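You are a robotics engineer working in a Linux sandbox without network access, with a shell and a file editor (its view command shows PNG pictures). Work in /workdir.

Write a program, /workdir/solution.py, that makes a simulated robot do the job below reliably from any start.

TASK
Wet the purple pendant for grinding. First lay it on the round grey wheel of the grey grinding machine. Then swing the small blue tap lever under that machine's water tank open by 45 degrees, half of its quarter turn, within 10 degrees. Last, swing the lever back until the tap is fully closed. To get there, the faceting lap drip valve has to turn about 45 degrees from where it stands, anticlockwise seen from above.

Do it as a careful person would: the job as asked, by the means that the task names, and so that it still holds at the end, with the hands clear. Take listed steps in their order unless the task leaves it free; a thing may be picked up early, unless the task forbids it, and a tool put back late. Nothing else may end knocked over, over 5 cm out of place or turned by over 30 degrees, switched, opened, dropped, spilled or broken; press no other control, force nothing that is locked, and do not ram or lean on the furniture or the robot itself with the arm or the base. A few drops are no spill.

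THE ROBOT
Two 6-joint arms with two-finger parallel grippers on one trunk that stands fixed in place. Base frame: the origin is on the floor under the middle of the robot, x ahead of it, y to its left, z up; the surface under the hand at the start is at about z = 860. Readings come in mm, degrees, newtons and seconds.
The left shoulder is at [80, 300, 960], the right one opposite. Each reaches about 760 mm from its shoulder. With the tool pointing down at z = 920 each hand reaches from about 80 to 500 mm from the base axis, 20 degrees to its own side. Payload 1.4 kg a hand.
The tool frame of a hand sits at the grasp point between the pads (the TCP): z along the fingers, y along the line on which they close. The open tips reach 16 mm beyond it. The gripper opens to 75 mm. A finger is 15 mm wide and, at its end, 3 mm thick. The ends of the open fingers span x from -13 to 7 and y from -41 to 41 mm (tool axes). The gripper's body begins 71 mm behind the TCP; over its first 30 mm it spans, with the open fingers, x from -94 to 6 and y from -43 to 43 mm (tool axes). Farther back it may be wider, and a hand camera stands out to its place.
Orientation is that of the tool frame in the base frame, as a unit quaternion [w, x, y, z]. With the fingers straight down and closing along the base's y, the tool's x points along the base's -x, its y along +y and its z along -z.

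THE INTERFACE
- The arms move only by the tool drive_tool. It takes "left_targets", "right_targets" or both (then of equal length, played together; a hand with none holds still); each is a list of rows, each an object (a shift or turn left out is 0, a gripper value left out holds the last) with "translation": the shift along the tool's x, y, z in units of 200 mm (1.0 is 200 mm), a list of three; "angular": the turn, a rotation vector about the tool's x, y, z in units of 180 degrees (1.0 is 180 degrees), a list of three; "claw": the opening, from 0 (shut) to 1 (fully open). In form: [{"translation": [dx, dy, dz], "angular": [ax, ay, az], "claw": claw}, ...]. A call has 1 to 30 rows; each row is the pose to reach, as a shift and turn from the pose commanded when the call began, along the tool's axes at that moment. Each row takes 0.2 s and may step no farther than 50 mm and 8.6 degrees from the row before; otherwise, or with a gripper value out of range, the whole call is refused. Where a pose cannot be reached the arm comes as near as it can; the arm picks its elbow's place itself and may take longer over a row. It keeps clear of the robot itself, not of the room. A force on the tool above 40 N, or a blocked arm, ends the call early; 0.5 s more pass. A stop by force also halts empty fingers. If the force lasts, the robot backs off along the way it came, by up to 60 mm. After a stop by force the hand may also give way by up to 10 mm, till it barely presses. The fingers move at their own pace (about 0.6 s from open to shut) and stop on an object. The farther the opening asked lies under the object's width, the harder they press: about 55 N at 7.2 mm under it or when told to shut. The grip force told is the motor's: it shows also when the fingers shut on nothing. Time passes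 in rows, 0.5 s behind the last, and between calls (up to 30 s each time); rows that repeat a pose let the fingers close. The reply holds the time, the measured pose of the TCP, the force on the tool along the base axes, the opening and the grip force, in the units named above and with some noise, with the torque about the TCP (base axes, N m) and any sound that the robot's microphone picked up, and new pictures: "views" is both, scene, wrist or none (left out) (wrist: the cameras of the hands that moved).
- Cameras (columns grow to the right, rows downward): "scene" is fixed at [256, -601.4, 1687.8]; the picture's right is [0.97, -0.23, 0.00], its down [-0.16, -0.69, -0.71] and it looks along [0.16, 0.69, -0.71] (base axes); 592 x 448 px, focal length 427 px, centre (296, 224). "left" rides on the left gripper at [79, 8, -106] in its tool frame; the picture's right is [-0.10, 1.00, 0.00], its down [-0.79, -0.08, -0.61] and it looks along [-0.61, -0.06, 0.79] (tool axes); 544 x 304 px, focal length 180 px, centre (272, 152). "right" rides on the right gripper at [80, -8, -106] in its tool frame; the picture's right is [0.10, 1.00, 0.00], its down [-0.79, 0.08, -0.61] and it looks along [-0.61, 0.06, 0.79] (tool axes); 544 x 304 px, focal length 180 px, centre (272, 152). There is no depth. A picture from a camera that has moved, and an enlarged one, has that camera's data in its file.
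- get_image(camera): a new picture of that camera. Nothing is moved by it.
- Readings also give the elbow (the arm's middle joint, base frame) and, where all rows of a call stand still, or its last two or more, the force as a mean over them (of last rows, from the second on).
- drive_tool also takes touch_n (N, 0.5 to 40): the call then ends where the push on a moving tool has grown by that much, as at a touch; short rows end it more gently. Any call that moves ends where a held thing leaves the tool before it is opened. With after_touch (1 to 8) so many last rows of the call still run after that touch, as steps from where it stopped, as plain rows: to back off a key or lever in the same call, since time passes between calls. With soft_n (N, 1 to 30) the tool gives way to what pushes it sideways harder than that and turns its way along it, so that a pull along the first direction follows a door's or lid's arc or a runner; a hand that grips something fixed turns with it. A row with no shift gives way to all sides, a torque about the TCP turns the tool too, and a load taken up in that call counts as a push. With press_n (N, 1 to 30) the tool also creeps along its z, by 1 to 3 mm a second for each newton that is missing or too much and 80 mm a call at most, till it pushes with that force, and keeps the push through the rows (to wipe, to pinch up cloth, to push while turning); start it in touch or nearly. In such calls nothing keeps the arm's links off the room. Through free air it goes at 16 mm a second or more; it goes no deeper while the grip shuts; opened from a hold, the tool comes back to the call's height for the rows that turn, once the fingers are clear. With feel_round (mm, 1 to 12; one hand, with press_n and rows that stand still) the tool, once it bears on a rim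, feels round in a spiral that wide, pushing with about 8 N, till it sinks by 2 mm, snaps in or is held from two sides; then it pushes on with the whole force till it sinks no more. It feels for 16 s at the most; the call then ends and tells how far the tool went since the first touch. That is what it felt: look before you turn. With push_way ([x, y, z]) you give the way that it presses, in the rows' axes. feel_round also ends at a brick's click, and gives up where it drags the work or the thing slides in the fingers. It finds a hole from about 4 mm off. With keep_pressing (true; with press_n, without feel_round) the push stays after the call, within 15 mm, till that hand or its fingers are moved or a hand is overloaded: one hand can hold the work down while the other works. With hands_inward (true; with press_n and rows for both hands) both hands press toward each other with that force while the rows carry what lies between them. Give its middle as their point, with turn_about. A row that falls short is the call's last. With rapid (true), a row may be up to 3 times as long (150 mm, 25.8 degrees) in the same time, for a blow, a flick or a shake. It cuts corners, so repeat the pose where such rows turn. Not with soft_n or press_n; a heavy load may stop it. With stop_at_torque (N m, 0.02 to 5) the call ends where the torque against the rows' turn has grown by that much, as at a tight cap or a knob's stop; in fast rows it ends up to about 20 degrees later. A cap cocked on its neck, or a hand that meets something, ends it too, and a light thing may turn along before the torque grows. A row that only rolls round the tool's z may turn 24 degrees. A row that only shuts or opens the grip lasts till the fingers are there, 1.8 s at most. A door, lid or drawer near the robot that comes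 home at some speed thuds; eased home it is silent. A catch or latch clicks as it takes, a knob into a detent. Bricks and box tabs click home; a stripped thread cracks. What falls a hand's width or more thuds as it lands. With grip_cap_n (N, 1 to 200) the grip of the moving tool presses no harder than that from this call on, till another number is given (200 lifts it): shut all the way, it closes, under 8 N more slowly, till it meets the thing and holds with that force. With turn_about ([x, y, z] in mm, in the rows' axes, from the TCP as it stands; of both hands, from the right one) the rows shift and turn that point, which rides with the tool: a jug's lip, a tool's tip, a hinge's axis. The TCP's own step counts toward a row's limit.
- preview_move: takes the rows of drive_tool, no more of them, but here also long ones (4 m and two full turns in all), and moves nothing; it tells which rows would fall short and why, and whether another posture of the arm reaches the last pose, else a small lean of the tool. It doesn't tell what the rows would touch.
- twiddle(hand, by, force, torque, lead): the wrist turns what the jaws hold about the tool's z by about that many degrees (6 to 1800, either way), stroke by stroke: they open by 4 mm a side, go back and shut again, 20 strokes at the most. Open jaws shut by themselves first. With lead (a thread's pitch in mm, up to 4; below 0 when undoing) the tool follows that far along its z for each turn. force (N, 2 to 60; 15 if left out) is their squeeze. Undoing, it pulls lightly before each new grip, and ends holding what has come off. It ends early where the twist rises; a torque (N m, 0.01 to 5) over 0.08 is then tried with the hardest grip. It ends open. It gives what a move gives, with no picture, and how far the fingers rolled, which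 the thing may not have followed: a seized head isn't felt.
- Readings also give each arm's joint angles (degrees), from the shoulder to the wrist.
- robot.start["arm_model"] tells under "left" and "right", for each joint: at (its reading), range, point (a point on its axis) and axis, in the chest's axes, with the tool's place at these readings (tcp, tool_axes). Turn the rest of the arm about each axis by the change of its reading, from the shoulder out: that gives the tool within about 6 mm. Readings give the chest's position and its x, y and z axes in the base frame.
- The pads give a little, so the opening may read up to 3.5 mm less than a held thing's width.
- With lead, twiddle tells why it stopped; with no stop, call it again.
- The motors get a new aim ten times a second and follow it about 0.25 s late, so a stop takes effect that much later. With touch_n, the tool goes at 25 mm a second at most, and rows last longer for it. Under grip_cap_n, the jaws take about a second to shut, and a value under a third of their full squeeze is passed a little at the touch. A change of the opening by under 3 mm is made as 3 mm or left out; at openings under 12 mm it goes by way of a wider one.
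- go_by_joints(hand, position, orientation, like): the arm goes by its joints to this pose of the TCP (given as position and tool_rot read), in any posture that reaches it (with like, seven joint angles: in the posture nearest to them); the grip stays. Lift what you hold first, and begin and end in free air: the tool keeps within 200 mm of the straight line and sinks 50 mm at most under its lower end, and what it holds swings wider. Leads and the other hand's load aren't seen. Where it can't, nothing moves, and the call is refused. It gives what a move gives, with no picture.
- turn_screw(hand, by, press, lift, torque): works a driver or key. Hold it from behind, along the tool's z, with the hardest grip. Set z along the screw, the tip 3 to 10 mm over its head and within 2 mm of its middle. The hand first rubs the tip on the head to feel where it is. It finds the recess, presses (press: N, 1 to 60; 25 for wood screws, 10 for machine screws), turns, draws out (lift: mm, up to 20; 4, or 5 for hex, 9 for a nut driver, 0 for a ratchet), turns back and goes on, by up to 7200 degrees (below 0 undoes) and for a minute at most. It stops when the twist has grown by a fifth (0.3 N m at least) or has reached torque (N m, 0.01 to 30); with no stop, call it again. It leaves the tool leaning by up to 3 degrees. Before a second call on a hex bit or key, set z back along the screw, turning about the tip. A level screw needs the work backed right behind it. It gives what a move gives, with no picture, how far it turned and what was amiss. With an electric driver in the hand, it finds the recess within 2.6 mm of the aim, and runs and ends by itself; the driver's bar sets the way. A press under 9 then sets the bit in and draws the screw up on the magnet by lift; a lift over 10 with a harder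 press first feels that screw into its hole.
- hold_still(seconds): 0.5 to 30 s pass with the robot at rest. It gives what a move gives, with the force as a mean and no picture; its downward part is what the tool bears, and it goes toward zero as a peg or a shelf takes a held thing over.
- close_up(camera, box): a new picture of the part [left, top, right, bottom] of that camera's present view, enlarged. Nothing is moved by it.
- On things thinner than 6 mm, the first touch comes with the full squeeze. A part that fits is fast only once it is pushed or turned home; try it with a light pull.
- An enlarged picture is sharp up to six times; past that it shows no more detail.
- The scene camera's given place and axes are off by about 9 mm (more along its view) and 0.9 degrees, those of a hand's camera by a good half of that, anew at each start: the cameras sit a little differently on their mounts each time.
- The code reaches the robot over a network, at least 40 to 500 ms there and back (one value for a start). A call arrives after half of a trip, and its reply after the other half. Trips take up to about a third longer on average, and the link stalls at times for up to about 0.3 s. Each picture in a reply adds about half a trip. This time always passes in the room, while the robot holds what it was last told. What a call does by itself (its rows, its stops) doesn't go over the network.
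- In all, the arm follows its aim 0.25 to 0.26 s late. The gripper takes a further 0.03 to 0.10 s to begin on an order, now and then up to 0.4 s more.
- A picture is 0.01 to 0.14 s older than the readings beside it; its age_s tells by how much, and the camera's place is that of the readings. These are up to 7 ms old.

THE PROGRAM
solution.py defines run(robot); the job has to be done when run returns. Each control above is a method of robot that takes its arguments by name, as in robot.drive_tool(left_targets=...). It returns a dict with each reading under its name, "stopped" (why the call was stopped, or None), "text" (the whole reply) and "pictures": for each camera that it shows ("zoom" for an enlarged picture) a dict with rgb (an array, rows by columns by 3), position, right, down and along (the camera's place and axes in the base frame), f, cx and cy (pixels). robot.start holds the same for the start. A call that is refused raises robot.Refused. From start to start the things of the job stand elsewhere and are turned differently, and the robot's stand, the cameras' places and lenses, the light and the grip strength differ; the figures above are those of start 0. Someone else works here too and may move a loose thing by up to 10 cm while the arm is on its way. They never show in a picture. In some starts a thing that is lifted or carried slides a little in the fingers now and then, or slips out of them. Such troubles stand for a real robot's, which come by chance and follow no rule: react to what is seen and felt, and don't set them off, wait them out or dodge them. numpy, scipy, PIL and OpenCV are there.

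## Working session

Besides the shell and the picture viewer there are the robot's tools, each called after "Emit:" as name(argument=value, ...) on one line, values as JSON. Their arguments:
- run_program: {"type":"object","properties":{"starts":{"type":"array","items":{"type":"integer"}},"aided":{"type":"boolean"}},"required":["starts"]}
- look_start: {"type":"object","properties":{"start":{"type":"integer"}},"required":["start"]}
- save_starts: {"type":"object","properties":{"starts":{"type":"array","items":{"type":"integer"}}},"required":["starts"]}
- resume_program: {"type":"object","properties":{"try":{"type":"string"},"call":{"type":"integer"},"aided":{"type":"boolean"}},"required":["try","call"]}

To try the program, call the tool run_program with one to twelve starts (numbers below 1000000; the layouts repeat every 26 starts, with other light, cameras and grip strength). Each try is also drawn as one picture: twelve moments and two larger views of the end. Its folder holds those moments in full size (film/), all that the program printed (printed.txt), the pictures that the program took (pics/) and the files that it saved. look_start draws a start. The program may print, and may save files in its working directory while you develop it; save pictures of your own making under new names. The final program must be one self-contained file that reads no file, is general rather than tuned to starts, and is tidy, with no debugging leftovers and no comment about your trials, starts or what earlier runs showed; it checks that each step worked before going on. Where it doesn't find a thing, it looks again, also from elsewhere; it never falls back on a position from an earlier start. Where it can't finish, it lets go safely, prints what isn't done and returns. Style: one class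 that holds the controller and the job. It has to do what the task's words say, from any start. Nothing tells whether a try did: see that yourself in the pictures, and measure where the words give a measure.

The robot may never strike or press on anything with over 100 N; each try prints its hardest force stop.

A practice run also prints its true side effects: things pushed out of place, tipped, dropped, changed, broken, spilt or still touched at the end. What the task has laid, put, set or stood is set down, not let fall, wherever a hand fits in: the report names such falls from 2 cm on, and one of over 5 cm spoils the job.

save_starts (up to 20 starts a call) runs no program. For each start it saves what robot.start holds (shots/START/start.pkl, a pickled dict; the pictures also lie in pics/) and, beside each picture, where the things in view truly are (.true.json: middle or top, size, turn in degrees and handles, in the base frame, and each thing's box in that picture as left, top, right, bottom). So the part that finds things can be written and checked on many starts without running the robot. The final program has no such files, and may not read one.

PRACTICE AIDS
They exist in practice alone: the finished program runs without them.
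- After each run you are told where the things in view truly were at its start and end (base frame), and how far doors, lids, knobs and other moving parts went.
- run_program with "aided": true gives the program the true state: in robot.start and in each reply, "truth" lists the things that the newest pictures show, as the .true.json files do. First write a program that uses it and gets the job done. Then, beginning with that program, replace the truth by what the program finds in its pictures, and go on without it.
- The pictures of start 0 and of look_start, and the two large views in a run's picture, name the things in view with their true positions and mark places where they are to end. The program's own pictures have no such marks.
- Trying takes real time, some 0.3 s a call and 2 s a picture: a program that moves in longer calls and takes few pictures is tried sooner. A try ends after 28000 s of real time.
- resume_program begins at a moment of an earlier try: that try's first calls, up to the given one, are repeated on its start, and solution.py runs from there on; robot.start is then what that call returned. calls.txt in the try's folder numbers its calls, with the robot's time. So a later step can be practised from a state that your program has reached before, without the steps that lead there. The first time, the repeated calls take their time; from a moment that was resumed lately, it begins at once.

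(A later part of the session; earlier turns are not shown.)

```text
truly, at the start (base frame, mm): dull pendant middle [336.0, 115.0, 867.0], turned -74.0 degrees; faceting lap wheel middle [660.0, 110.0, 947.0], turned to 0.0 degrees (shut 0.0, open 360.0); faceting lap drip valve middle [725.0, 185.0, 1045.0], turned to 0.0 degrees (shut 0.0, open 90.0); dull pendant middle [410.0, 351.0, 867.0], turned 90.0 degrees; dop stick middle [410.0, -115.0, 918.0], turned 90.0 degrees; bead drill power switch middle [488.0, -470.0, 926.0], turned to -28.0 degrees (shut -28.0, open 28.0); faceting lap power switch middle [478.0, 220.0, 946.0], turned to -28.0 degrees (shut -28.0, open 28.0); dull pendant middle [505.0, 351.0, 867.0], turned 90.0 degrees; dop stick middle [505.0, -115.0, 918.0], turned 90.0 degrees; dull pendant middle [505.0, 411.0, 867.0], turned 90.0 degrees; machine bench second drawer middle [457.0, 50.0, 755.0], slid to 0.0 (shut 0.0, open 320.0); coolant bottle middle [644.0, 355.0, 921.0], turned -90.0 degrees; drill bits tin middle [742.0, -355.0, 887.0], turned -78.0 degrees; coolant cap middle [644.0, 355.0, 978.0], turned -90.0 degrees; fine grit tin middle [742.0, 335.0, 887.0], turned -112.0 degrees
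truly, at the end (base frame, mm): dull pendant middle [631.0, 123.0, 961.0], turned -42.0 degrees; faceting lap wheel middle [660.0, 110.0, 947.0], turned to -0.0 degrees (shut 0.0, open 360.0); faceting lap drip valve middle [725.0, 185.0, 1045.0], turned to 0.0 degrees (shut 0.0, open 90.0); faceting lap power switch middle [478.0, 220.0, 946.0], turned to -28.0 degrees (shut -28.0, open 28.0); dull pendant middle [410.0, 351.0, 867.0], turned 90.0 degrees; bead drill power switch middle [488.0, -470.0, 926.0], turned to -28.0 degrees (shut -28.0, open 28.0); dull pendant middle [505.0, 351.0, 867.0], turned 90.0 degrees; dull pendant middle [505.0, 411.0, 867.0], turned 90.0 degrees; coolant cap middle [644.0, 355.0, 978.0], turned -90.0 degrees; coolant bottle middle [644.0, 355.0, 921.0], turned -90.0 degrees; bead drill ram middle [620.0, -550.0, 1055.0], slid to -0.0 (shut 0.0, open 35.0); bead drill chuck middle [620.0, -550.0, 998.0], turned to 0.0 degrees (shut 0.0, open 360.0); shell disc middle [410.0, -745.0, 863.0], turned 90.0 degrees; bead drill lever middle [584.0, -623.0, 1193.0], turned to -0.0 degrees (shut 0.0, open 60.0); shell disc middle [505.0, -745.0, 863.0], turned 90.0 degrees; dop stick middle [410.0, -115.0, 918.0], turned 90.0 degrees
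truly, parts that move: faceting lap wheel turns from 0 (shut) to 360 (open) degrees: 0 at the start, -0.1 to 0 on the way, -0 at the end; faceting lap drip valve turns from 0 (shut) to 90 (open) degrees: 0 at the start, 0 to 46.1 on the way, 0 at the end; bead drill power switch turns from -28 (shut) to 28 (open) degrees: -28 at the start, -28 to -28 on the way, -28 at the end; faceting lap power switch turns from -28 (shut) to 28 (open) degrees: -28 at the start, -28 to -28 on the way, -28 at the end; machine bench second drawer slides from 0 (shut) to 320 (open) mm: 0 at the start, 0 to 0 on the way, 0 at the end; bead drill ram slides from 0 (shut) to 35 (open) mm: -0 at the start, -0 to -0 on the way, -0 at the end; bead drill lever turns from 0 (shut) to 60 (open) degrees: -0 at the start, -0 to -0 on the way, -0 at the end; bead drill chuck turns from 0 (shut) to 360 (open) degrees: 0 at the start, 0 to 0 on the way, 0 at the end

start 2298: the program ran to its end; ended at 138 s after 122 calls; force stops 0; side effects: none; picture: runs/019_start2298/film.png
truly, at the start (base frame, mm): dull pendant middle [336.0, -204.0, 867.0], turned 48.0 degrees; faceting lap wheel middle [660.0, 10.0, 947.0], turned to 0.0 degrees (shut 0.0, open 360.0); faceting lap drip valve middle [725.0, 85.0, 1045.0], turned to 0.0 degrees (shut 0.0, open 90.0); dull pendant middle [410.0, 229.0, 867.0], turned 90.0 degrees; dop stick middle [410.0, -215.0, 918.0], turned 90.0 degrees; dull pendant middle [505.0, 289.0, 867.0], turned 90.0 degrees; dull pendant middle [505.0, 229.0, 867.0], turned 90.0 degrees; dop stick middle [505.0, -215.0, 918.0], turned 90.0 degrees; faceting lap power switch middle [478.0, 120.0, 946.0], turned to -28.0 degrees (shut -28.0,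 open 28.0); coolant bottle middle [644.0, 255.0, 921.0], turned -90.0 degrees; coolant cap middle [644.0, 255.0, 978.0], turned -90.0 degrees; bead drill power switch middle [488.0, -570.0, 926.0], turned to -28.0 degrees (shut -28.0, open 28.0); machine bench second drawer middle [457.0, -50.0, 755.0], slid to 0.0 (shut 0.0, open 320.0); fine grit tin middle [742.0, 235.0, 887.0], turned -112.0 degrees; drill bits tin middle [742.0, -455.0, 887.0], turned -78.0 degrees; faceting lap cord middle [800.0, -168.0, 883.0]
truly, at the end (base frame, mm): dull pendant middle [629.0, 24.0, 961.0], turned 40.0 degrees; faceting lap wheel middle [660.0, 10.0, 947.0], turned to 0.3 degrees (shut 0.0, open 360.0); faceting lap drip valve middle [725.0, 85.0, 1045.0], turned to 0.0 degrees (shut 0.0, open 90.0); dull pendant middle [410.0, 229.0, 867.0], turned 90.0 degrees; dull pendant middle [505.0, 289.0, 867.0], turned 90.0 degrees; faceting lap power switch middle [478.0, 120.0, 946.0], turned to -28.0 degrees (shut -28.0, open 28.0); dull pendant middle [505.0, 229.0, 867.0], turned 90.0 degrees; bead drill power switch middle [488.0, -570.0, 926.0], turned to -28.0 degrees (shut -28.0, open 28.0); coolant cap middle [644.0, 255.0, 978.0], turned -90.0 degrees; dop stick middle [410.0, -215.0, 918.0], turned 90.0 degrees; coolant bottle middle [644.0, 255.0, 921.0], turned -90.0 degrees; dop stick middle [505.0, -215.0, 918.0], turned 90.0 degrees; bead drill ram middle [620.0, -650.0, 1055.0], slid to -0.0 (shut 0.0, open 35.0); bead drill chuck middle [620.0, -650.0, 998.0], turned to 0.0 degrees (shut 0.0, open 360.0); bead drill lever middle [584.0, -723.0, 1193.0], turned to -0.0 degrees (shut 0.0, open 60.0); fine grit tin middle [742.0, 235.0, 887.0], turned -112.0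 degrees
truly, parts that move: faceting lap wheel turns from 0 (shut) to 360 (open) degrees: 0 at the start, 0 to 0.3 on the way, 0.3 at the end; faceting lap drip valve turns from 0 (shut) to 90 (open) degrees: 0 at the start, 0 to 42.7 on the way, 0 at the end; faceting lap power switch turns from -28 (shut) to 28 (open) degrees: -28 at the start, -28 to -28 on the way, -28 at the end; bead drill power switch turns from -28 (shut) to 28 (open) degrees: -28 at the start, -28 to -28 on the way, -28 at the end; machine bench second drawer slides from 0 (shut) to 320 (open) mm: 0 at the start, 0 to 0 on the way, 0 at the end; bead drill chuck turns from 0 (shut) to 360 (open) degrees: 0 at the start, 0 to 0 on the way, 0 at the end; bead drill ram slides from 0 (shut) to 35 (open) mm: -0 at the start, -0 to -0 on the way, -0 at the end; bead drill lever turns from 0 (shut) to 60 (open) degrees: -0 at the start, -0 to -0 on the way, -0 at the end
```

```bash
cd /workdir && wc -l solution.py && python3 -c "import ast;ast.parse(open('solution.py').read());print('ok')" && grep -n -i -E "truth|open\(|pickle|debug|imwrite|save" solution.py; ls runs | tail -15; ls runs/019_start2001
```

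```text
1020 solution.py
ok
018_start157
018_start162
018_start171
019_start2001
019_start2028
019_start2055
019_start2082
019_start2109
019_start2136
019_start2163
019_start2190
019_start2217
019_start2244
019_start2271
019_start2298
calls.txt
film
film.png
pics
printed.txt
solution.py
```

```bash
cd /workdir && sed -n 1,520p solution.py
```

```text
"""Wet the purple pendant: lay it on the lap's wheel, open the drip tap half way, close it again.

The scene camera gives the rough layout. Everything that has to be exact is steered by the hand's camera, which is
first calibrated on the fingers: the outlines of pendant, wheel and lever give their poses relative to the fingertips.
Lengths are in mm, angles in degrees.
"""
import itertools

import cv2
import numpy as np
from scipy.ndimage import map_coordinates
from scipy.spatial.transform import Rotation

UP = np.array([0.0, 0.0, 1.0])
SIDE = {"left": 1, "right": -1}
MOST_ROWS = 30

# Heights.
BENCH_Z = 860.0
DECK_Z = BENCH_Z + 70
WHEEL_Z = BENCH_Z + 94
STICK_Z = BENCH_Z + 116
TRAVEL_Z = BENCH_Z + 160

# The machine, in its own frame: origin on the wheel's axis, x towards its back, y to the left.
WHEEL_RADIUS = 84.5
PAN_RADIUS = 108.0
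LEVER_AT = np.array([65.0, 75.0, BENCH_Z + 185])
LID_AT = np.array([110.0, 105.0, BENCH_Z + 286])
LEVER_SIZE = np.array([9.85, 40.0, 19.6])
# Upright blocks with rounded corners: middle x, y, half sizes x, y, corner radius, bottom, top.
DECK = (-30, 0, 170, 140, 0, BENCH_Z, DECK_Z)
MACHINE_BLOCKS = (
    DECK,
    (0, 0, 0, 0, PAN_RADIUS, DECK_Z, WHEEL_Z + 2),       # splash pan
    (-180, 110, 15, 10, 0, DECK_Z, DECK_Z + 32),         # power switch
    (-172, -95, 15, 33, 0, DECK_Z, DECK_Z + 22),         # display
    (110, 105, 0, 0, 33, DECK_Z, LID_AT[2]),             # tank and its post
    (55, 62, 0, 0, 35, WHEEL_Z + 53, LEVER_AT[2] + 10),  # pipe and lever
)

PENDANT_RADIUS = 22.0
PENDANT_HALF_HEIGHT = 7.0

# Hue from, hue to, least saturation, least brightness as a share of that of the whole patch.
PURPLE = (250, 335, 0.3, 0.0)
BLUE = (212, 246, 0.33, 0.42)
RED = (345, 370, 0.55, 0.0)

# The hand, in its tool frame.
TIP = np.array([7.0, 0.0, 16.0])  # corner of the fingertips on the camera's side
FINGER_EDGE = np.array([[8, 18.5, -40], [6.8, 7.6, -11.4], [7, 2.7, 16], [7, 0, 16], [-4.5, 0, 16], [-30.6, 0.9, -12]])
END_FACE = np.array([1.25, 0.0, 16.0])  # middle of the shut fingers' end
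FULL_GAP = 75.0
SIDE_STIFFNESS = 0.19  # N/mm, of the stretched arm against a push from the side
USUAL_LAGS = np.array([0.15, 0.7, 0.35, 0.3, 0.2, 0.2])  # of the joints behind their commands, by friction

PICK_TILT = 45.0     # of the fingers from straight down; any flatter and the camera nears the bench
PICK_GAP = 64.0
LAY_RADIUS = 34.0    # from the wheel's axis: just clear of its nut
# At these angles the lever is pushed this far from its pivot. Near its end it can't be carried much too far.
PUSH_RADII = ((25.0, 45.0), (14.0, 17.0))
LOOK_AT_TAP = (-36.0, -3.0, 3.0)  # place of the fingertips from the pivot, clear of the lever at any angle
OPEN_ANGLE = 45.0

LAY, OPEN, CLOSE = "lay the pendant on the wheel", "open the tap by 45 degrees", "close the tap"


def rotation(vector):
    return Rotation.from_rotvec(vector, degrees=True).as_matrix()


def rotation_vector(matrix):
    return Rotation.from_matrix(matrix).as_rotvec(degrees=True)


def yawed(angle):
    return rotation(UP * angle)


def heading(vector):
    return np.degrees(np.arctan2(vector[1], vector[0]))


def wrapped(angle, period=360.0):
    return (angle + period / 2) % period - period / 2


def levelled(normal):
    """The smallest rotation that takes the vertical to this normal."""
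    return rotation(np.degrees(np.cross(UP, normal)) / np.sinc(np.arccos(np.clip(normal[2], -1, 1)) / np.pi))


def attitude(azimuth, tilt, roll=0.0):
    """Tool axes for fingers that lean from straight down towards the azimuth; roll 90 puts the camera on the left."""
    return yawed(azimuth) @ rotation([0, -tilt, 0]) @ np.diag([-1.0, 1.0, -1.0]) @ yawed(roll)


def arm_chain(start, hand):
    """The turning joints of an arm and its tool, in the base frame."""
    model, chest = start["arm_model"][hand], np.array(start["chest position"])
    used = [k for k, (low, high) in enumerate(model["range"]) if high > low]
    chain = {key: np.array(model[key], float)[used] for key in ("at", "range", "point", "axis")}
    return {**chain, "point": chain["point"] + chest, "tcp": model["tcp"] + chest,
            "axis": chain["axis"] / np.linalg.norm(chain["axis"], axis=1)[:, None],
            "tool": Rotation.from_matrix(np.transpose(model["tool_axes"])).as_matrix()}


def forward(chain, angles):
    """Place and axes of the tool at these joint angles, and its Jacobian (a row a joint, turns at 200 mm)."""
    turn, shift, pivots, spins = np.eye(3), np.zeros(3), [], []
    steps = rotation(chain["axis"] * (angles - chain["at"])[:, None])
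    for point, axis, step in zip(chain["point"], chain["axis"], steps):
        pivots.append(turn @ point + shift)
        spins.append(turn @ axis)
        shift, turn = shift + turn @ (point - step @ point), turn @ step
    tool = turn @ chain["tcp"] + shift
    return tool, turn @ chain["tool"], np.hstack([np.cross(spins, tool - pivots), 200 * np.array(spins)])


def inverse(chain, position, axes, angles, margins=(0, 0)):
    """Joint angles near the given ones that come closest to this pose, and whether they reach it."""
    for _ in range(40):
        tool, turn, jacobian = forward(chain, angles)
        error = np.append(position - tool, 200 * np.radians(rotation_vector(axes @ turn.T)))
        if np.linalg.norm(error) < 0.02:
            break
        step = np.degrees(np.linalg.solve(jacobian @ jacobian.T + 30 * np.eye(6), jacobian @ error))
        angles = np.clip(angles + step * min(1, 25 / np.abs(step).max()),
                         chain["range"][:, 0] + margins[0], chain["range"][:, 1] - margins[1])
    return angles, np.linalg.norm(error) < 1


def ring(radius, count, z=0.0):
    angles = np.arange(count) * 2 * np.pi / count
    return np.column_stack([radius * np.cos(angles), radius * np.sin(angles), np.full(count, z)])


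def grid(*axes):
    return np.array(list(itertools.product(*axes)), float)


def rounded_box(size, radius):
    rays = grid(*[(0, 0.5, 1)] * 3)
    rays = rays[rays.max(1) == 1]
    corner = size / 2 - radius + radius * rays / np.linalg.norm(rays, axis=1)[:, None]
    return np.vstack([corner * signs for signs in grid(*[(1, -1)] * 3)])


def hand_envelope(gap):
    """Points on the fingers, the gripper's body, the camera with its stalk, and its line of sight."""
    parts = [grid(np.linspace(back, 8, 5), np.array([-1, 1]) * (gap / 2 + thickness), [z])
             for z, back, thickness in ((16, -5, 3), (0, -18, 6), (-12, -30, 8), (-30, -45, 15), (-45, -62, 21),
                                        (-58, -78, 27), (-71, -94, 27))]
    parts.append(grid(np.linspace(-94, 6, 6), np.linspace(-43, 43, 5), (-85, -100)))
    parts += [ring(35, 10, z) + [-43, 0, 0] for z in range(-120, -241, -30)]
    parts.append(grid(np.linspace(0, 70, 6), (-12, 12), (-120,)))
    parts.append(grid((76, 100), (-19, 0, 19), (-106, -130)))
    parts.append(np.linspace([76, 0, -106], TIP, 8))
    return np.vstack(parts)


def block_distance(points, block):
    x, y, half_x, half_y, radius, bottom, top = block
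    over = np.abs(points[:, :2] - [x, y]) - [half_x, half_y]
    flat = np.linalg.norm(np.maximum(over, 0), axis=1) + np.minimum(over.max(1), 0) - radius
    tall = np.maximum(points[:, 2] - top, bottom - points[:, 2])
    return np.hypot(np.maximum(flat, 0), np.maximum(tall, 0)) + np.minimum(np.maximum(flat, tall), 0)


PENDANT_SHAPE = np.vstack([ring(15, 8, -PENDANT_HALF_HEIGHT), ring(PENDANT_RADIUS, 8, -0.7),
                           ring(13, 8, PENDANT_HALF_HEIGHT)])
LEVER_SHAPE = rounded_box(LEVER_SIZE, 2.95)


def camera_axes(picture):
    return np.column_stack([picture["right"], picture["down"], picture["along"]])


def depth_of(picture, points):
    return (points - picture["position"]) @ picture["along"]


def project(picture, points):
    local = (points - picture["position"]) @ camera_axes(picture)
    return picture["f"] * local[..., :2] / np.maximum(local[..., 2:], 1.0) + [picture["cx"], picture["cy"]]


def ray_through(picture, pixel):
    """The line of sight, scaled to one unit of depth."""
    return camera_axes(picture) @ np.append((pixel - np.array([picture["cx"], picture["cy"]])) / picture["f"], 1.0)


def at_height(picture, pixel, z):
    ray = ray_through(picture, pixel)
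    return picture["position"] + ray * (z - picture["position"][2]) / min(ray[2], -1e-3)


def sample(plane, pixels):
    return map_coordinates(plane, [pixels[..., 1] - 0.5, pixels[..., 0] - 0.5], order=1, mode="nearest")


def log_brightness(picture, blur=1.0):
    return np.log(cv2.GaussianBlur(picture["rgb"].astype(np.float32).mean(2), (0, 0), blur) + 10)


def blobs(picture, colour, least_area=6, blur=0.7):
    """Patches of a colour as (area, middle pixel, mask), the largest first."""
    smooth = cv2.GaussianBlur(picture["rgb"].astype(np.float32), (0, 0), blur)
    hue, saturation, value = cv2.split(cv2.cvtColor((smooth + 4 / blur) / 255, cv2.COLOR_RGB2HSV))
    mask = ((hue - colour[0]) % 360 < colour[1] - colour[0]) & (saturation > colour[2])
    count, labels, stats, middles = cv2.connectedComponentsWithStats(mask.astype(np.uint8))
    order = sorted(range(1, count), key=lambda k: -stats[k, 4])[:40]
    return [(stats[k, 4], middles[k] + 0.5, (labels == k) & (value > colour[3] * np.median(value[labels == k])))
            for k in order if stats[k, 4] >= least_area]


def solid_masks(picture, colour, scale):
    """Masks that may show a solid of this colour, at so many pixels a mm: whole, or cut in pieces by the fingers."""
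    patches = blobs(picture, colour, 4 * scale ** 2, 1.3)[:4]
    masks = [mask for area, _, mask in patches[:2] if area > 40 * scale ** 2]
    pieces = [mask for _, middle, mask in patches if np.linalg.norm(middle - patches[0][1]) < 30 * scale]
    return masks + [np.any(pieces, axis=0)] if masks and len(pieces) > 1 else masks


def nearest_sides(pixels, corners):
    """For each pixel the nearest side of the corners' convex hull: its two ends, its normal and the distance out."""
    first = cv2.convexHull(corners.astype(np.float32), returnPoints=False)[:, 0]
    second = np.roll(first, -1)
    sides = corners[second] - corners[first]
    normals = sides[:, ::-1] * [1, -1] / (np.linalg.norm(sides, axis=1)[:, None] + 1e-9)
    distances = pixels @ normals.T - (normals * corners[first]).sum(1)
    k = distances.argmax(1)
    return first[k], second[k], normals[k], distances.max(1)


def convex_outline(picture, mask):
    """Exact edge pixels of a mask, without the dents that things in front of it leave and the picture's border."""
    contours = cv2.findContours(mask.astype(np.uint8), cv2.RETR_EXTERNAL, cv2.CHAIN_APPROX_NONE)[0]
    pixels = np.vstack(contours)[:, 0] + 0.5
    _, _, normals, distances = nearest_sides(pixels, pixels)
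    keep = (distances > -2) & (pixels > 3).all(1) & (pixels < np.array(mask.shape[::-1]) - 3).all(1)
    pixels, normals = pixels[keep], normals[keep]
    steps = np.arange(-3.5, 3.6, 0.5)
    probes = pixels[:, None] + steps[:, None] * normals[:, None]
    change = sum(np.diff(sample(picture["rgb"][..., k].astype(float), probes)) ** 2 for k in range(3)) ** 2 + 1e-9
    return pixels + normals * (change @ (steps[1:] - 0.25) / change.sum(1))[:, None]


def refine_pose(picture, match, centre, turn, spread, scales):
    """Robust Gauss-Newton fit of a pose to edge pixels, held to its start by the spread (3 shifts, 3 turns).

    match(centre, turn, scale) pairs model points with the pixels seen for them and the edge's normals there.
    Returns the pose and the remaining distance of each pair in pixels.
    """
    total, stiffness = np.zeros(6), np.asarray(spread, float) ** -2
    for scale in scales:
        points, seen, normals = match(centre, turn, scale)
        pixels = project(picture, points)
        misses = ((seen - pixels) * normals).sum(1)
        flows = (project(picture, points[:, None] + np.eye(3) * 0.01) - pixels[:, None]) * 100
        slopes = (flows * normals[:, None]).sum(2)
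        jacobian = np.hstack([slopes, np.radians(np.cross(points - centre, slopes))])
        weighted = jacobian.T * (1 + (misses / scale) ** 2) ** -2 * 150 / (len(misses) + 20) / scale
        step = np.linalg.solve(weighted @ jacobian + np.diag(stiffness), weighted @ misses - stiffness * total)
        total += step
        centre, turn = centre + step[:3], rotation(step[3:]) @ turn
    return centre, turn, misses


def fit_solid(picture, mask, shape, depth, turns, spread):
    """Pose of a convex solid from its outline, tried from several turns; also the share of its outline that fits."""
    seen = convex_outline(picture, mask)
    if len(seen) < 30:
        return None

    def match(centre, turn, _):
        points = centre + shape @ turn.T
        corners = project(picture, points)
        first, second, normals, _ = nearest_sides(seen, corners)
        sides = corners[second] - corners[first]
        share = np.clip(((seen - corners[first]) * sides).sum(1) / ((sides ** 2).sum(1) + 1e-9), 0, 1)[:, None]
        return points[first] * (1 - share) + points[second] * share, seen, normals

    start = picture["position"] + depth * ray_through(picture, (seen.min(0) + seen.max(0)) / 2)
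    scales = np.maximum(np.geomspace(6 * picture["f"] / depth, 0.5, 24), 1.5)
    fits = []
    for turn in turns:
        centre, turn, misses = refine_pose(picture, match, start, turn, spread, scales)
        hull = cv2.convexHull(project(picture, centre + shape @ turn.T).astype(np.float32))
        fits.append((centre, turn, 1.1 * np.sum(1 / (1 + (misses / 1.5) ** 4)) / cv2.arcLength(hull, True)))
    return max(fits, key=lambda fit: fit[2])


def fit_edges(picture, points, tangents, centre, turn, shifts, spread):
    """Pose of a thing from edges that are brighter on their left in the picture; also the share of them found.

    The shifts are tried first, then the best of them is refined.
    """
    brightness = log_brightness(picture)

    def placed(centre, turn):
        world = centre + points @ turn.T
        pixels = project(picture, world)
        along = project(picture, world + tangents @ turn.T * 0.1) - pixels
        return world, pixels, along[:, ::-1] * [1, -1] / np.linalg.norm(along, axis=1)[:, None]

    def match(centre, turn, scale):
        world, pixels, normals = placed(centre, turn)
        steps = np.linspace(-2, 2, 25) * (scale + 1)
        probes = pixels[:, None] + steps[:, None] * normals[:, None]
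        rises = np.diff(np.exp(sample(brightness, probes)))
        near = np.abs(np.arange(24) - rises.argmax(1)[:, None]) <= 4
        weights = np.maximum(rises, 0) ** 2 * near + 1e-9
        seen = pixels + normals * (weights @ (steps[1:] + steps[:-1]) / 2 / weights.sum(1))[:, None]
        found = sample(brightness, seen + 2.5 * normals) - sample(brightness, seen - 2.5 * normals) > 0.12
        found &= (pixels > 3).all(1) & (pixels < np.array(brightness.shape[::-1]) - 3).all(1)
        return world[found], seen[found], normals[found]

    world, _, normals = placed(centre, turn)
    tried = project(picture, world[::2] + shifts[:, None])
    contrast = sample(brightness, tried + 5 * normals[::2]) - sample(brightness, tried - 5 * normals[::2])
    centre = centre + shifts[np.clip(contrast, -0.2, 0.4).mean(1).argmax()]
    centre, turn, misses = refine_pose(picture, match, centre, turn, spread, (6, 5, 4, 3, 3, 2, 2, 1.5, 1.5, 1.5))
    return centre, turn, np.sum(np.abs(misses) < 1.5) / len(points)


def fit_wheel(picture, guess, reach, spread):
    """Middle and axes of the wheel's top, which is lighter than the pan round it, within reach of the guess."""
    steps = np.linspace(-reach, reach, 21)
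    shifts = grid(steps, steps, steps[1::3]) @ camera_axes(picture).T
    points = ring(WHEEL_RADIUS, 160)
    tangents = np.cross(UP, points) / WHEEL_RADIUS
    turns = [rotation(np.multiply(picture["right"], lean * spread[3])) for lean in (0, -0.6, 0.6)]
    return max((fit_edges(picture, points, tangents, guess, turn, shifts, spread) for turn in turns),
               key=lambda fit: fit[2])


def fit_fingers(picture, position, axes, gap):
    """Where the open fingers, which are darker than what lies behind them, appear to be."""
    points, tangents = [], []
    for side in (1, -1):
        edge = (FINGER_EDGE + [0, gap / 2, 0]) * [1, side, 1]
        for start, end, count in zip(edge, edge[1:], (14, 18, 3, 5, 14)):
            points += list(start + np.linspace(0.2, 0.8, count)[:, None] * (end - start))
            tangents += [side * (start - end) / np.linalg.norm(end - start)] * count
    steps = np.arange(-12, 12.1, 1.0)
    shifts = grid(steps, steps, np.arange(-20, 21, 2.5)) @ camera_axes(picture).T
    return fit_edges(picture, np.array(points), np.array(tangents), position, axes, shifts, (20, 20, 20, 0.3, 0.3, 0.3))


def spot_machine(picture):
    """Rough place of the wheel and yaw of the machine: a blue lever with a light disc in a dark ring beside it."""
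    brightness = log_brightness(picture, 0.7)
    best = (0.15, None)
    for area, pixel, _ in blobs(picture, BLUE):
        lever = at_height(picture, pixel, LEVER_AT[2])
        if not 100 < area * (depth_of(picture, lever) / picture["f"]) ** 2 < 1500 or np.hypot(*lever[:2]) > 1200:
            continue
        for yaw, stretch in grid(range(0, 360, 3), (0.88, 0.94, 1.0, 1.06, 1.12)):
            wheel = np.append((lever - stretch * yawed(yaw) @ LEVER_AT)[:2], WHEEL_Z)
            disc, pan = (sample(brightness, project(picture, wheel + ring(r, 36))) for r in (74, 96))
            lid = sample(brightness, project(picture, lever + yawed(yaw) @ (LID_AT - LEVER_AT) + ring(15, 6)))
            score = np.clip(disc - pan, -0.3, 0.5).mean() - 0.3 * np.abs(disc - np.median(disc)).mean()
            score -= 0.15 * (np.median(lid) > np.median(disc))
            if score > best[0]:
                best = (score, (wheel, yaw))
    return best[1]


class PendantJob:
    """Arm control, looking, and the three steps of the job."""

    def __init__(self, robot):
        self.robot = robot
        self.state = robot.start
        self.chains = {hand: arm_chain(robot.start, hand) for hand in SIDE}
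        self.twist = {hand: np.eye(3) for hand in SIDE}                     # from a hand's read axes to its true ones
        self.aim = {hand: self.pose(hand) for hand in SIDE}                 # the pose last commanded
        self.lags = {hand: np.outer([-1, 1], USUAL_LAGS) for hand in SIDE}  # turning down and turning up
        self.shift = {hand: np.zeros(3) for hand in SIDE}                   # from the scene camera's places to a hand's
        self.eyes = {}                # hand: its camera's place and axes in the tool frame, as calibrated
        self.scene_lift = 0.0         # correction of the scene camera's height
        self.parked = set()           # hands that are folded back
        self.wheel = None             # middle of the wheel's top, as the scene camera has it
        self.yaw = None               # of the machine
        self.sticks = []              # tips of the dop sticks that stand on the bench
        self.grasps = []              # hand, azimuth and place of each attempt to pick the pendant up
        self.holder = None            # the hand that holds the pendant
        self.rest = None              # a pose in which that hand can set it down
        self.push_axes = None         # of the hand that works the tap
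        self.pivot = None             # middle of the lever
        self.tap_axes = None          # of the closed lever
        self.angle = 0.0              # how far the lever is open
        self.undone = [LAY, OPEN, CLOSE]

    # Arms

    def pose(self, hand):
        w, x, y, z = self.state[f"{hand}_tool_rot"]
        return np.array(self.state[f"{hand}_position"]), self.twist[hand] @ Rotation.from_quat([x, y, z, w]).as_matrix()

    def level_by(self, hand, centre, turn):
        """Correct the hand's axes by the seen pose of a thing that lies level. Returns that pose, corrected."""
        position, fix = self.pose(hand)[0], levelled(turn[:, 2]).T
        self.twist[hand] = fix @ self.twist[hand]
        return position + fix @ (centre - position), fix @ turn

    def gap(self, hand):
        return self.state[f"{hand}_finger_gap"]

    def force(self, hand):
        return np.array(self.state[f"{hand}_force"])

    def shoulder(self, hand):
        return self.chains[hand]["point"][0]

    def joints(self, hand, position, axes):
        """Joint angles for a pose in the hand's true axes."""
        read = np.delete(self.state[f"{hand}_joint angles"], 2)
        return inverse(self.chains[hand], position, self.twist[hand].T @ axes, read)[0]

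    def can_reach(self, hand, position, axes):
        """Whether the arm gets to this pose with its elbow still bent and no joint near its end."""
        chain, margins = self.chains[hand], (np.array([5, 5, 22, 5, 5, 5]), 5)
        reaching_out = np.array([chain["at"][0], 40, 70, 20, 90, 0])
        return inverse(chain, position, self.twist[hand].T @ axes, reaching_out, margins)[1]

    def drive(self, hand, waypoints, gap=None, pace=30.0):
        """Take the command through poses in read axes, easing in and out. Returns why the robot stopped, or None."""
        path = [self.aim[hand]]
        for position, axes in waypoints:
            origin, frame = path[-1]
            shift, turn = position - origin, rotation_vector(frame.T @ axes)
            count = int(np.ceil(max(np.linalg.norm(shift) / pace, np.linalg.norm(turn) / 5.3, 1)))
            shares = (1 - np.cos(np.pi * np.arange(1, count + 1) / count)) / 2
            path += [(origin + share * shift, frame @ rotation(share * turn)) for share in shares]
        path = path[1:] + path[-1:]
        self.parked.discard(hand)
        for first in range(0, len(path), MOST_ROWS):
            (origin, frame), poses = self.aim[hand], path[first:first + MOST_ROWS]
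            rows = [{"translation": (frame.T @ (position - origin) / 200).tolist(),
                     "angular": (rotation_vector(frame.T @ axes) / 180).tolist()} for position, axes in poses]
            if gap is not None:
                rows[0]["claw"] = gap / FULL_GAP
            self.state = self.robot.drive_tool(**{f"{hand}_targets": rows})
            if self.state["stopped"]:
                position, axes = self.pose(hand)
                self.aim[hand] = position, self.twist[hand].T @ axes
                return self.state["stopped"]
            self.aim[hand] = poses[-1]
        return None

    def move(self, hand, position, axes=None, gap=None, pace=30.0, touching=False):
        """Go in a straight line. Returns why the robot stopped early, or None.

        Friction makes each joint lag behind its command. The lags are learnt in free air and added in advance.
        """
        chain, lags = self.chains[hand], self.lags[hand]
        here, now = self.pose(hand)
        start, goal = self.joints(hand, here, now), self.joints(hand, position, now if axes is None else axes)
        ways = np.array([goal < start - 0.05, goal > start + 0.05])
        lag = np.select(ways, lags, lags.mean(0))
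        stopped = self.drive(hand, [forward(chain, angles + lag)[:2] for angles in (start, goal)], gap, pace)
        if not stopped and not touching:
            jacobian = np.radians(forward(chain, goal)[2])
            weight = jacobian @ jacobian.T
            more = np.linalg.solve(weight + 9 * np.eye(6), weight @ (goal - self.joints(hand, *self.pose(hand))))
            lags[:] = np.clip(lags + 0.6 * ways * more, -3, 3)
        return stopped

    def settle(self, hand, position, axes, within, pace=15.0):
        """Move through free air, then make up for what is left over."""
        for _ in range(4):
            stopped = self.move(hand, position, axes, pace=pace)
            if stopped or np.linalg.norm(position - self.pose(hand)[0]) < within:
                break
        return stopped

    def nudge(self, hand, shift):
        """Shift the command, whatever the hand does: against a thing, that changes the push on it."""
        position, axes = self.aim[hand]
        return self.drive(hand, [(position + shift, axes)], pace=10.0)

    def touch_down(self, hand, position, axes):
        """Come down on a surface a little above this pose, till the hand follows no farther."""
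        stopped = self.move(hand, position, axes, pace=5.0, touching=True)
        for _ in range(2):
            height = self.pose(hand)[0][2]
            stopped = stopped or self.nudge(hand, -3 * UP)
            if stopped or height - self.pose(hand)[0][2] < 1:
                break
        return stopped

    def set_gap(self, hand, gap):
        self.state = self.robot.drive_tool(**{f"{hand}_targets": [{"claw": gap / FULL_GAP}] * 4})

    def rise(self, hand, z=TRAVEL_Z, pace=30.0):
        here = self.pose(hand)[0]
        return self.move(hand, np.append(here[:2], z), pace=pace) if here[2] < z - 10 else None

    def park(self, hand, swing=35.0):
        """Fold the arm back, out of the way of the other one and of the scene camera."""
        azimuth = SIDE[hand] * swing
        place = np.append((self.shoulder(hand) + yawed(azimuth) @ [290, 0, 0])[:2], TRAVEL_Z + 20)
        self.rise(hand)
        self.move(hand, place, attitude(azimuth, PICK_TILT))
        self.parked.add(hand)

    def clearance(self, position, axes, gap, floor, behind=-20.0):
        """Least distance of the hand (from so far behind its TCP) from all that is known to rise above the floor."""
        points = hand_envelope(gap)
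        points = (position + points[points[:, 2] < -behind] @ axes.T - self.wheel * [1, 1, 0]) @ yawed(self.yaw)
        sticks = [(*((stick - self.wheel) @ yawed(self.yaw))[:2], 0, 0, 15, BENCH_Z, STICK_Z) for stick in self.sticks]
        return min(block_distance(points, block).min() for block in [*MACHINE_BLOCKS, *sticks] if block[-1] > floor + 5)

    # Cameras

    def corrected(self, camera, picture):
        if camera == "scene":
```

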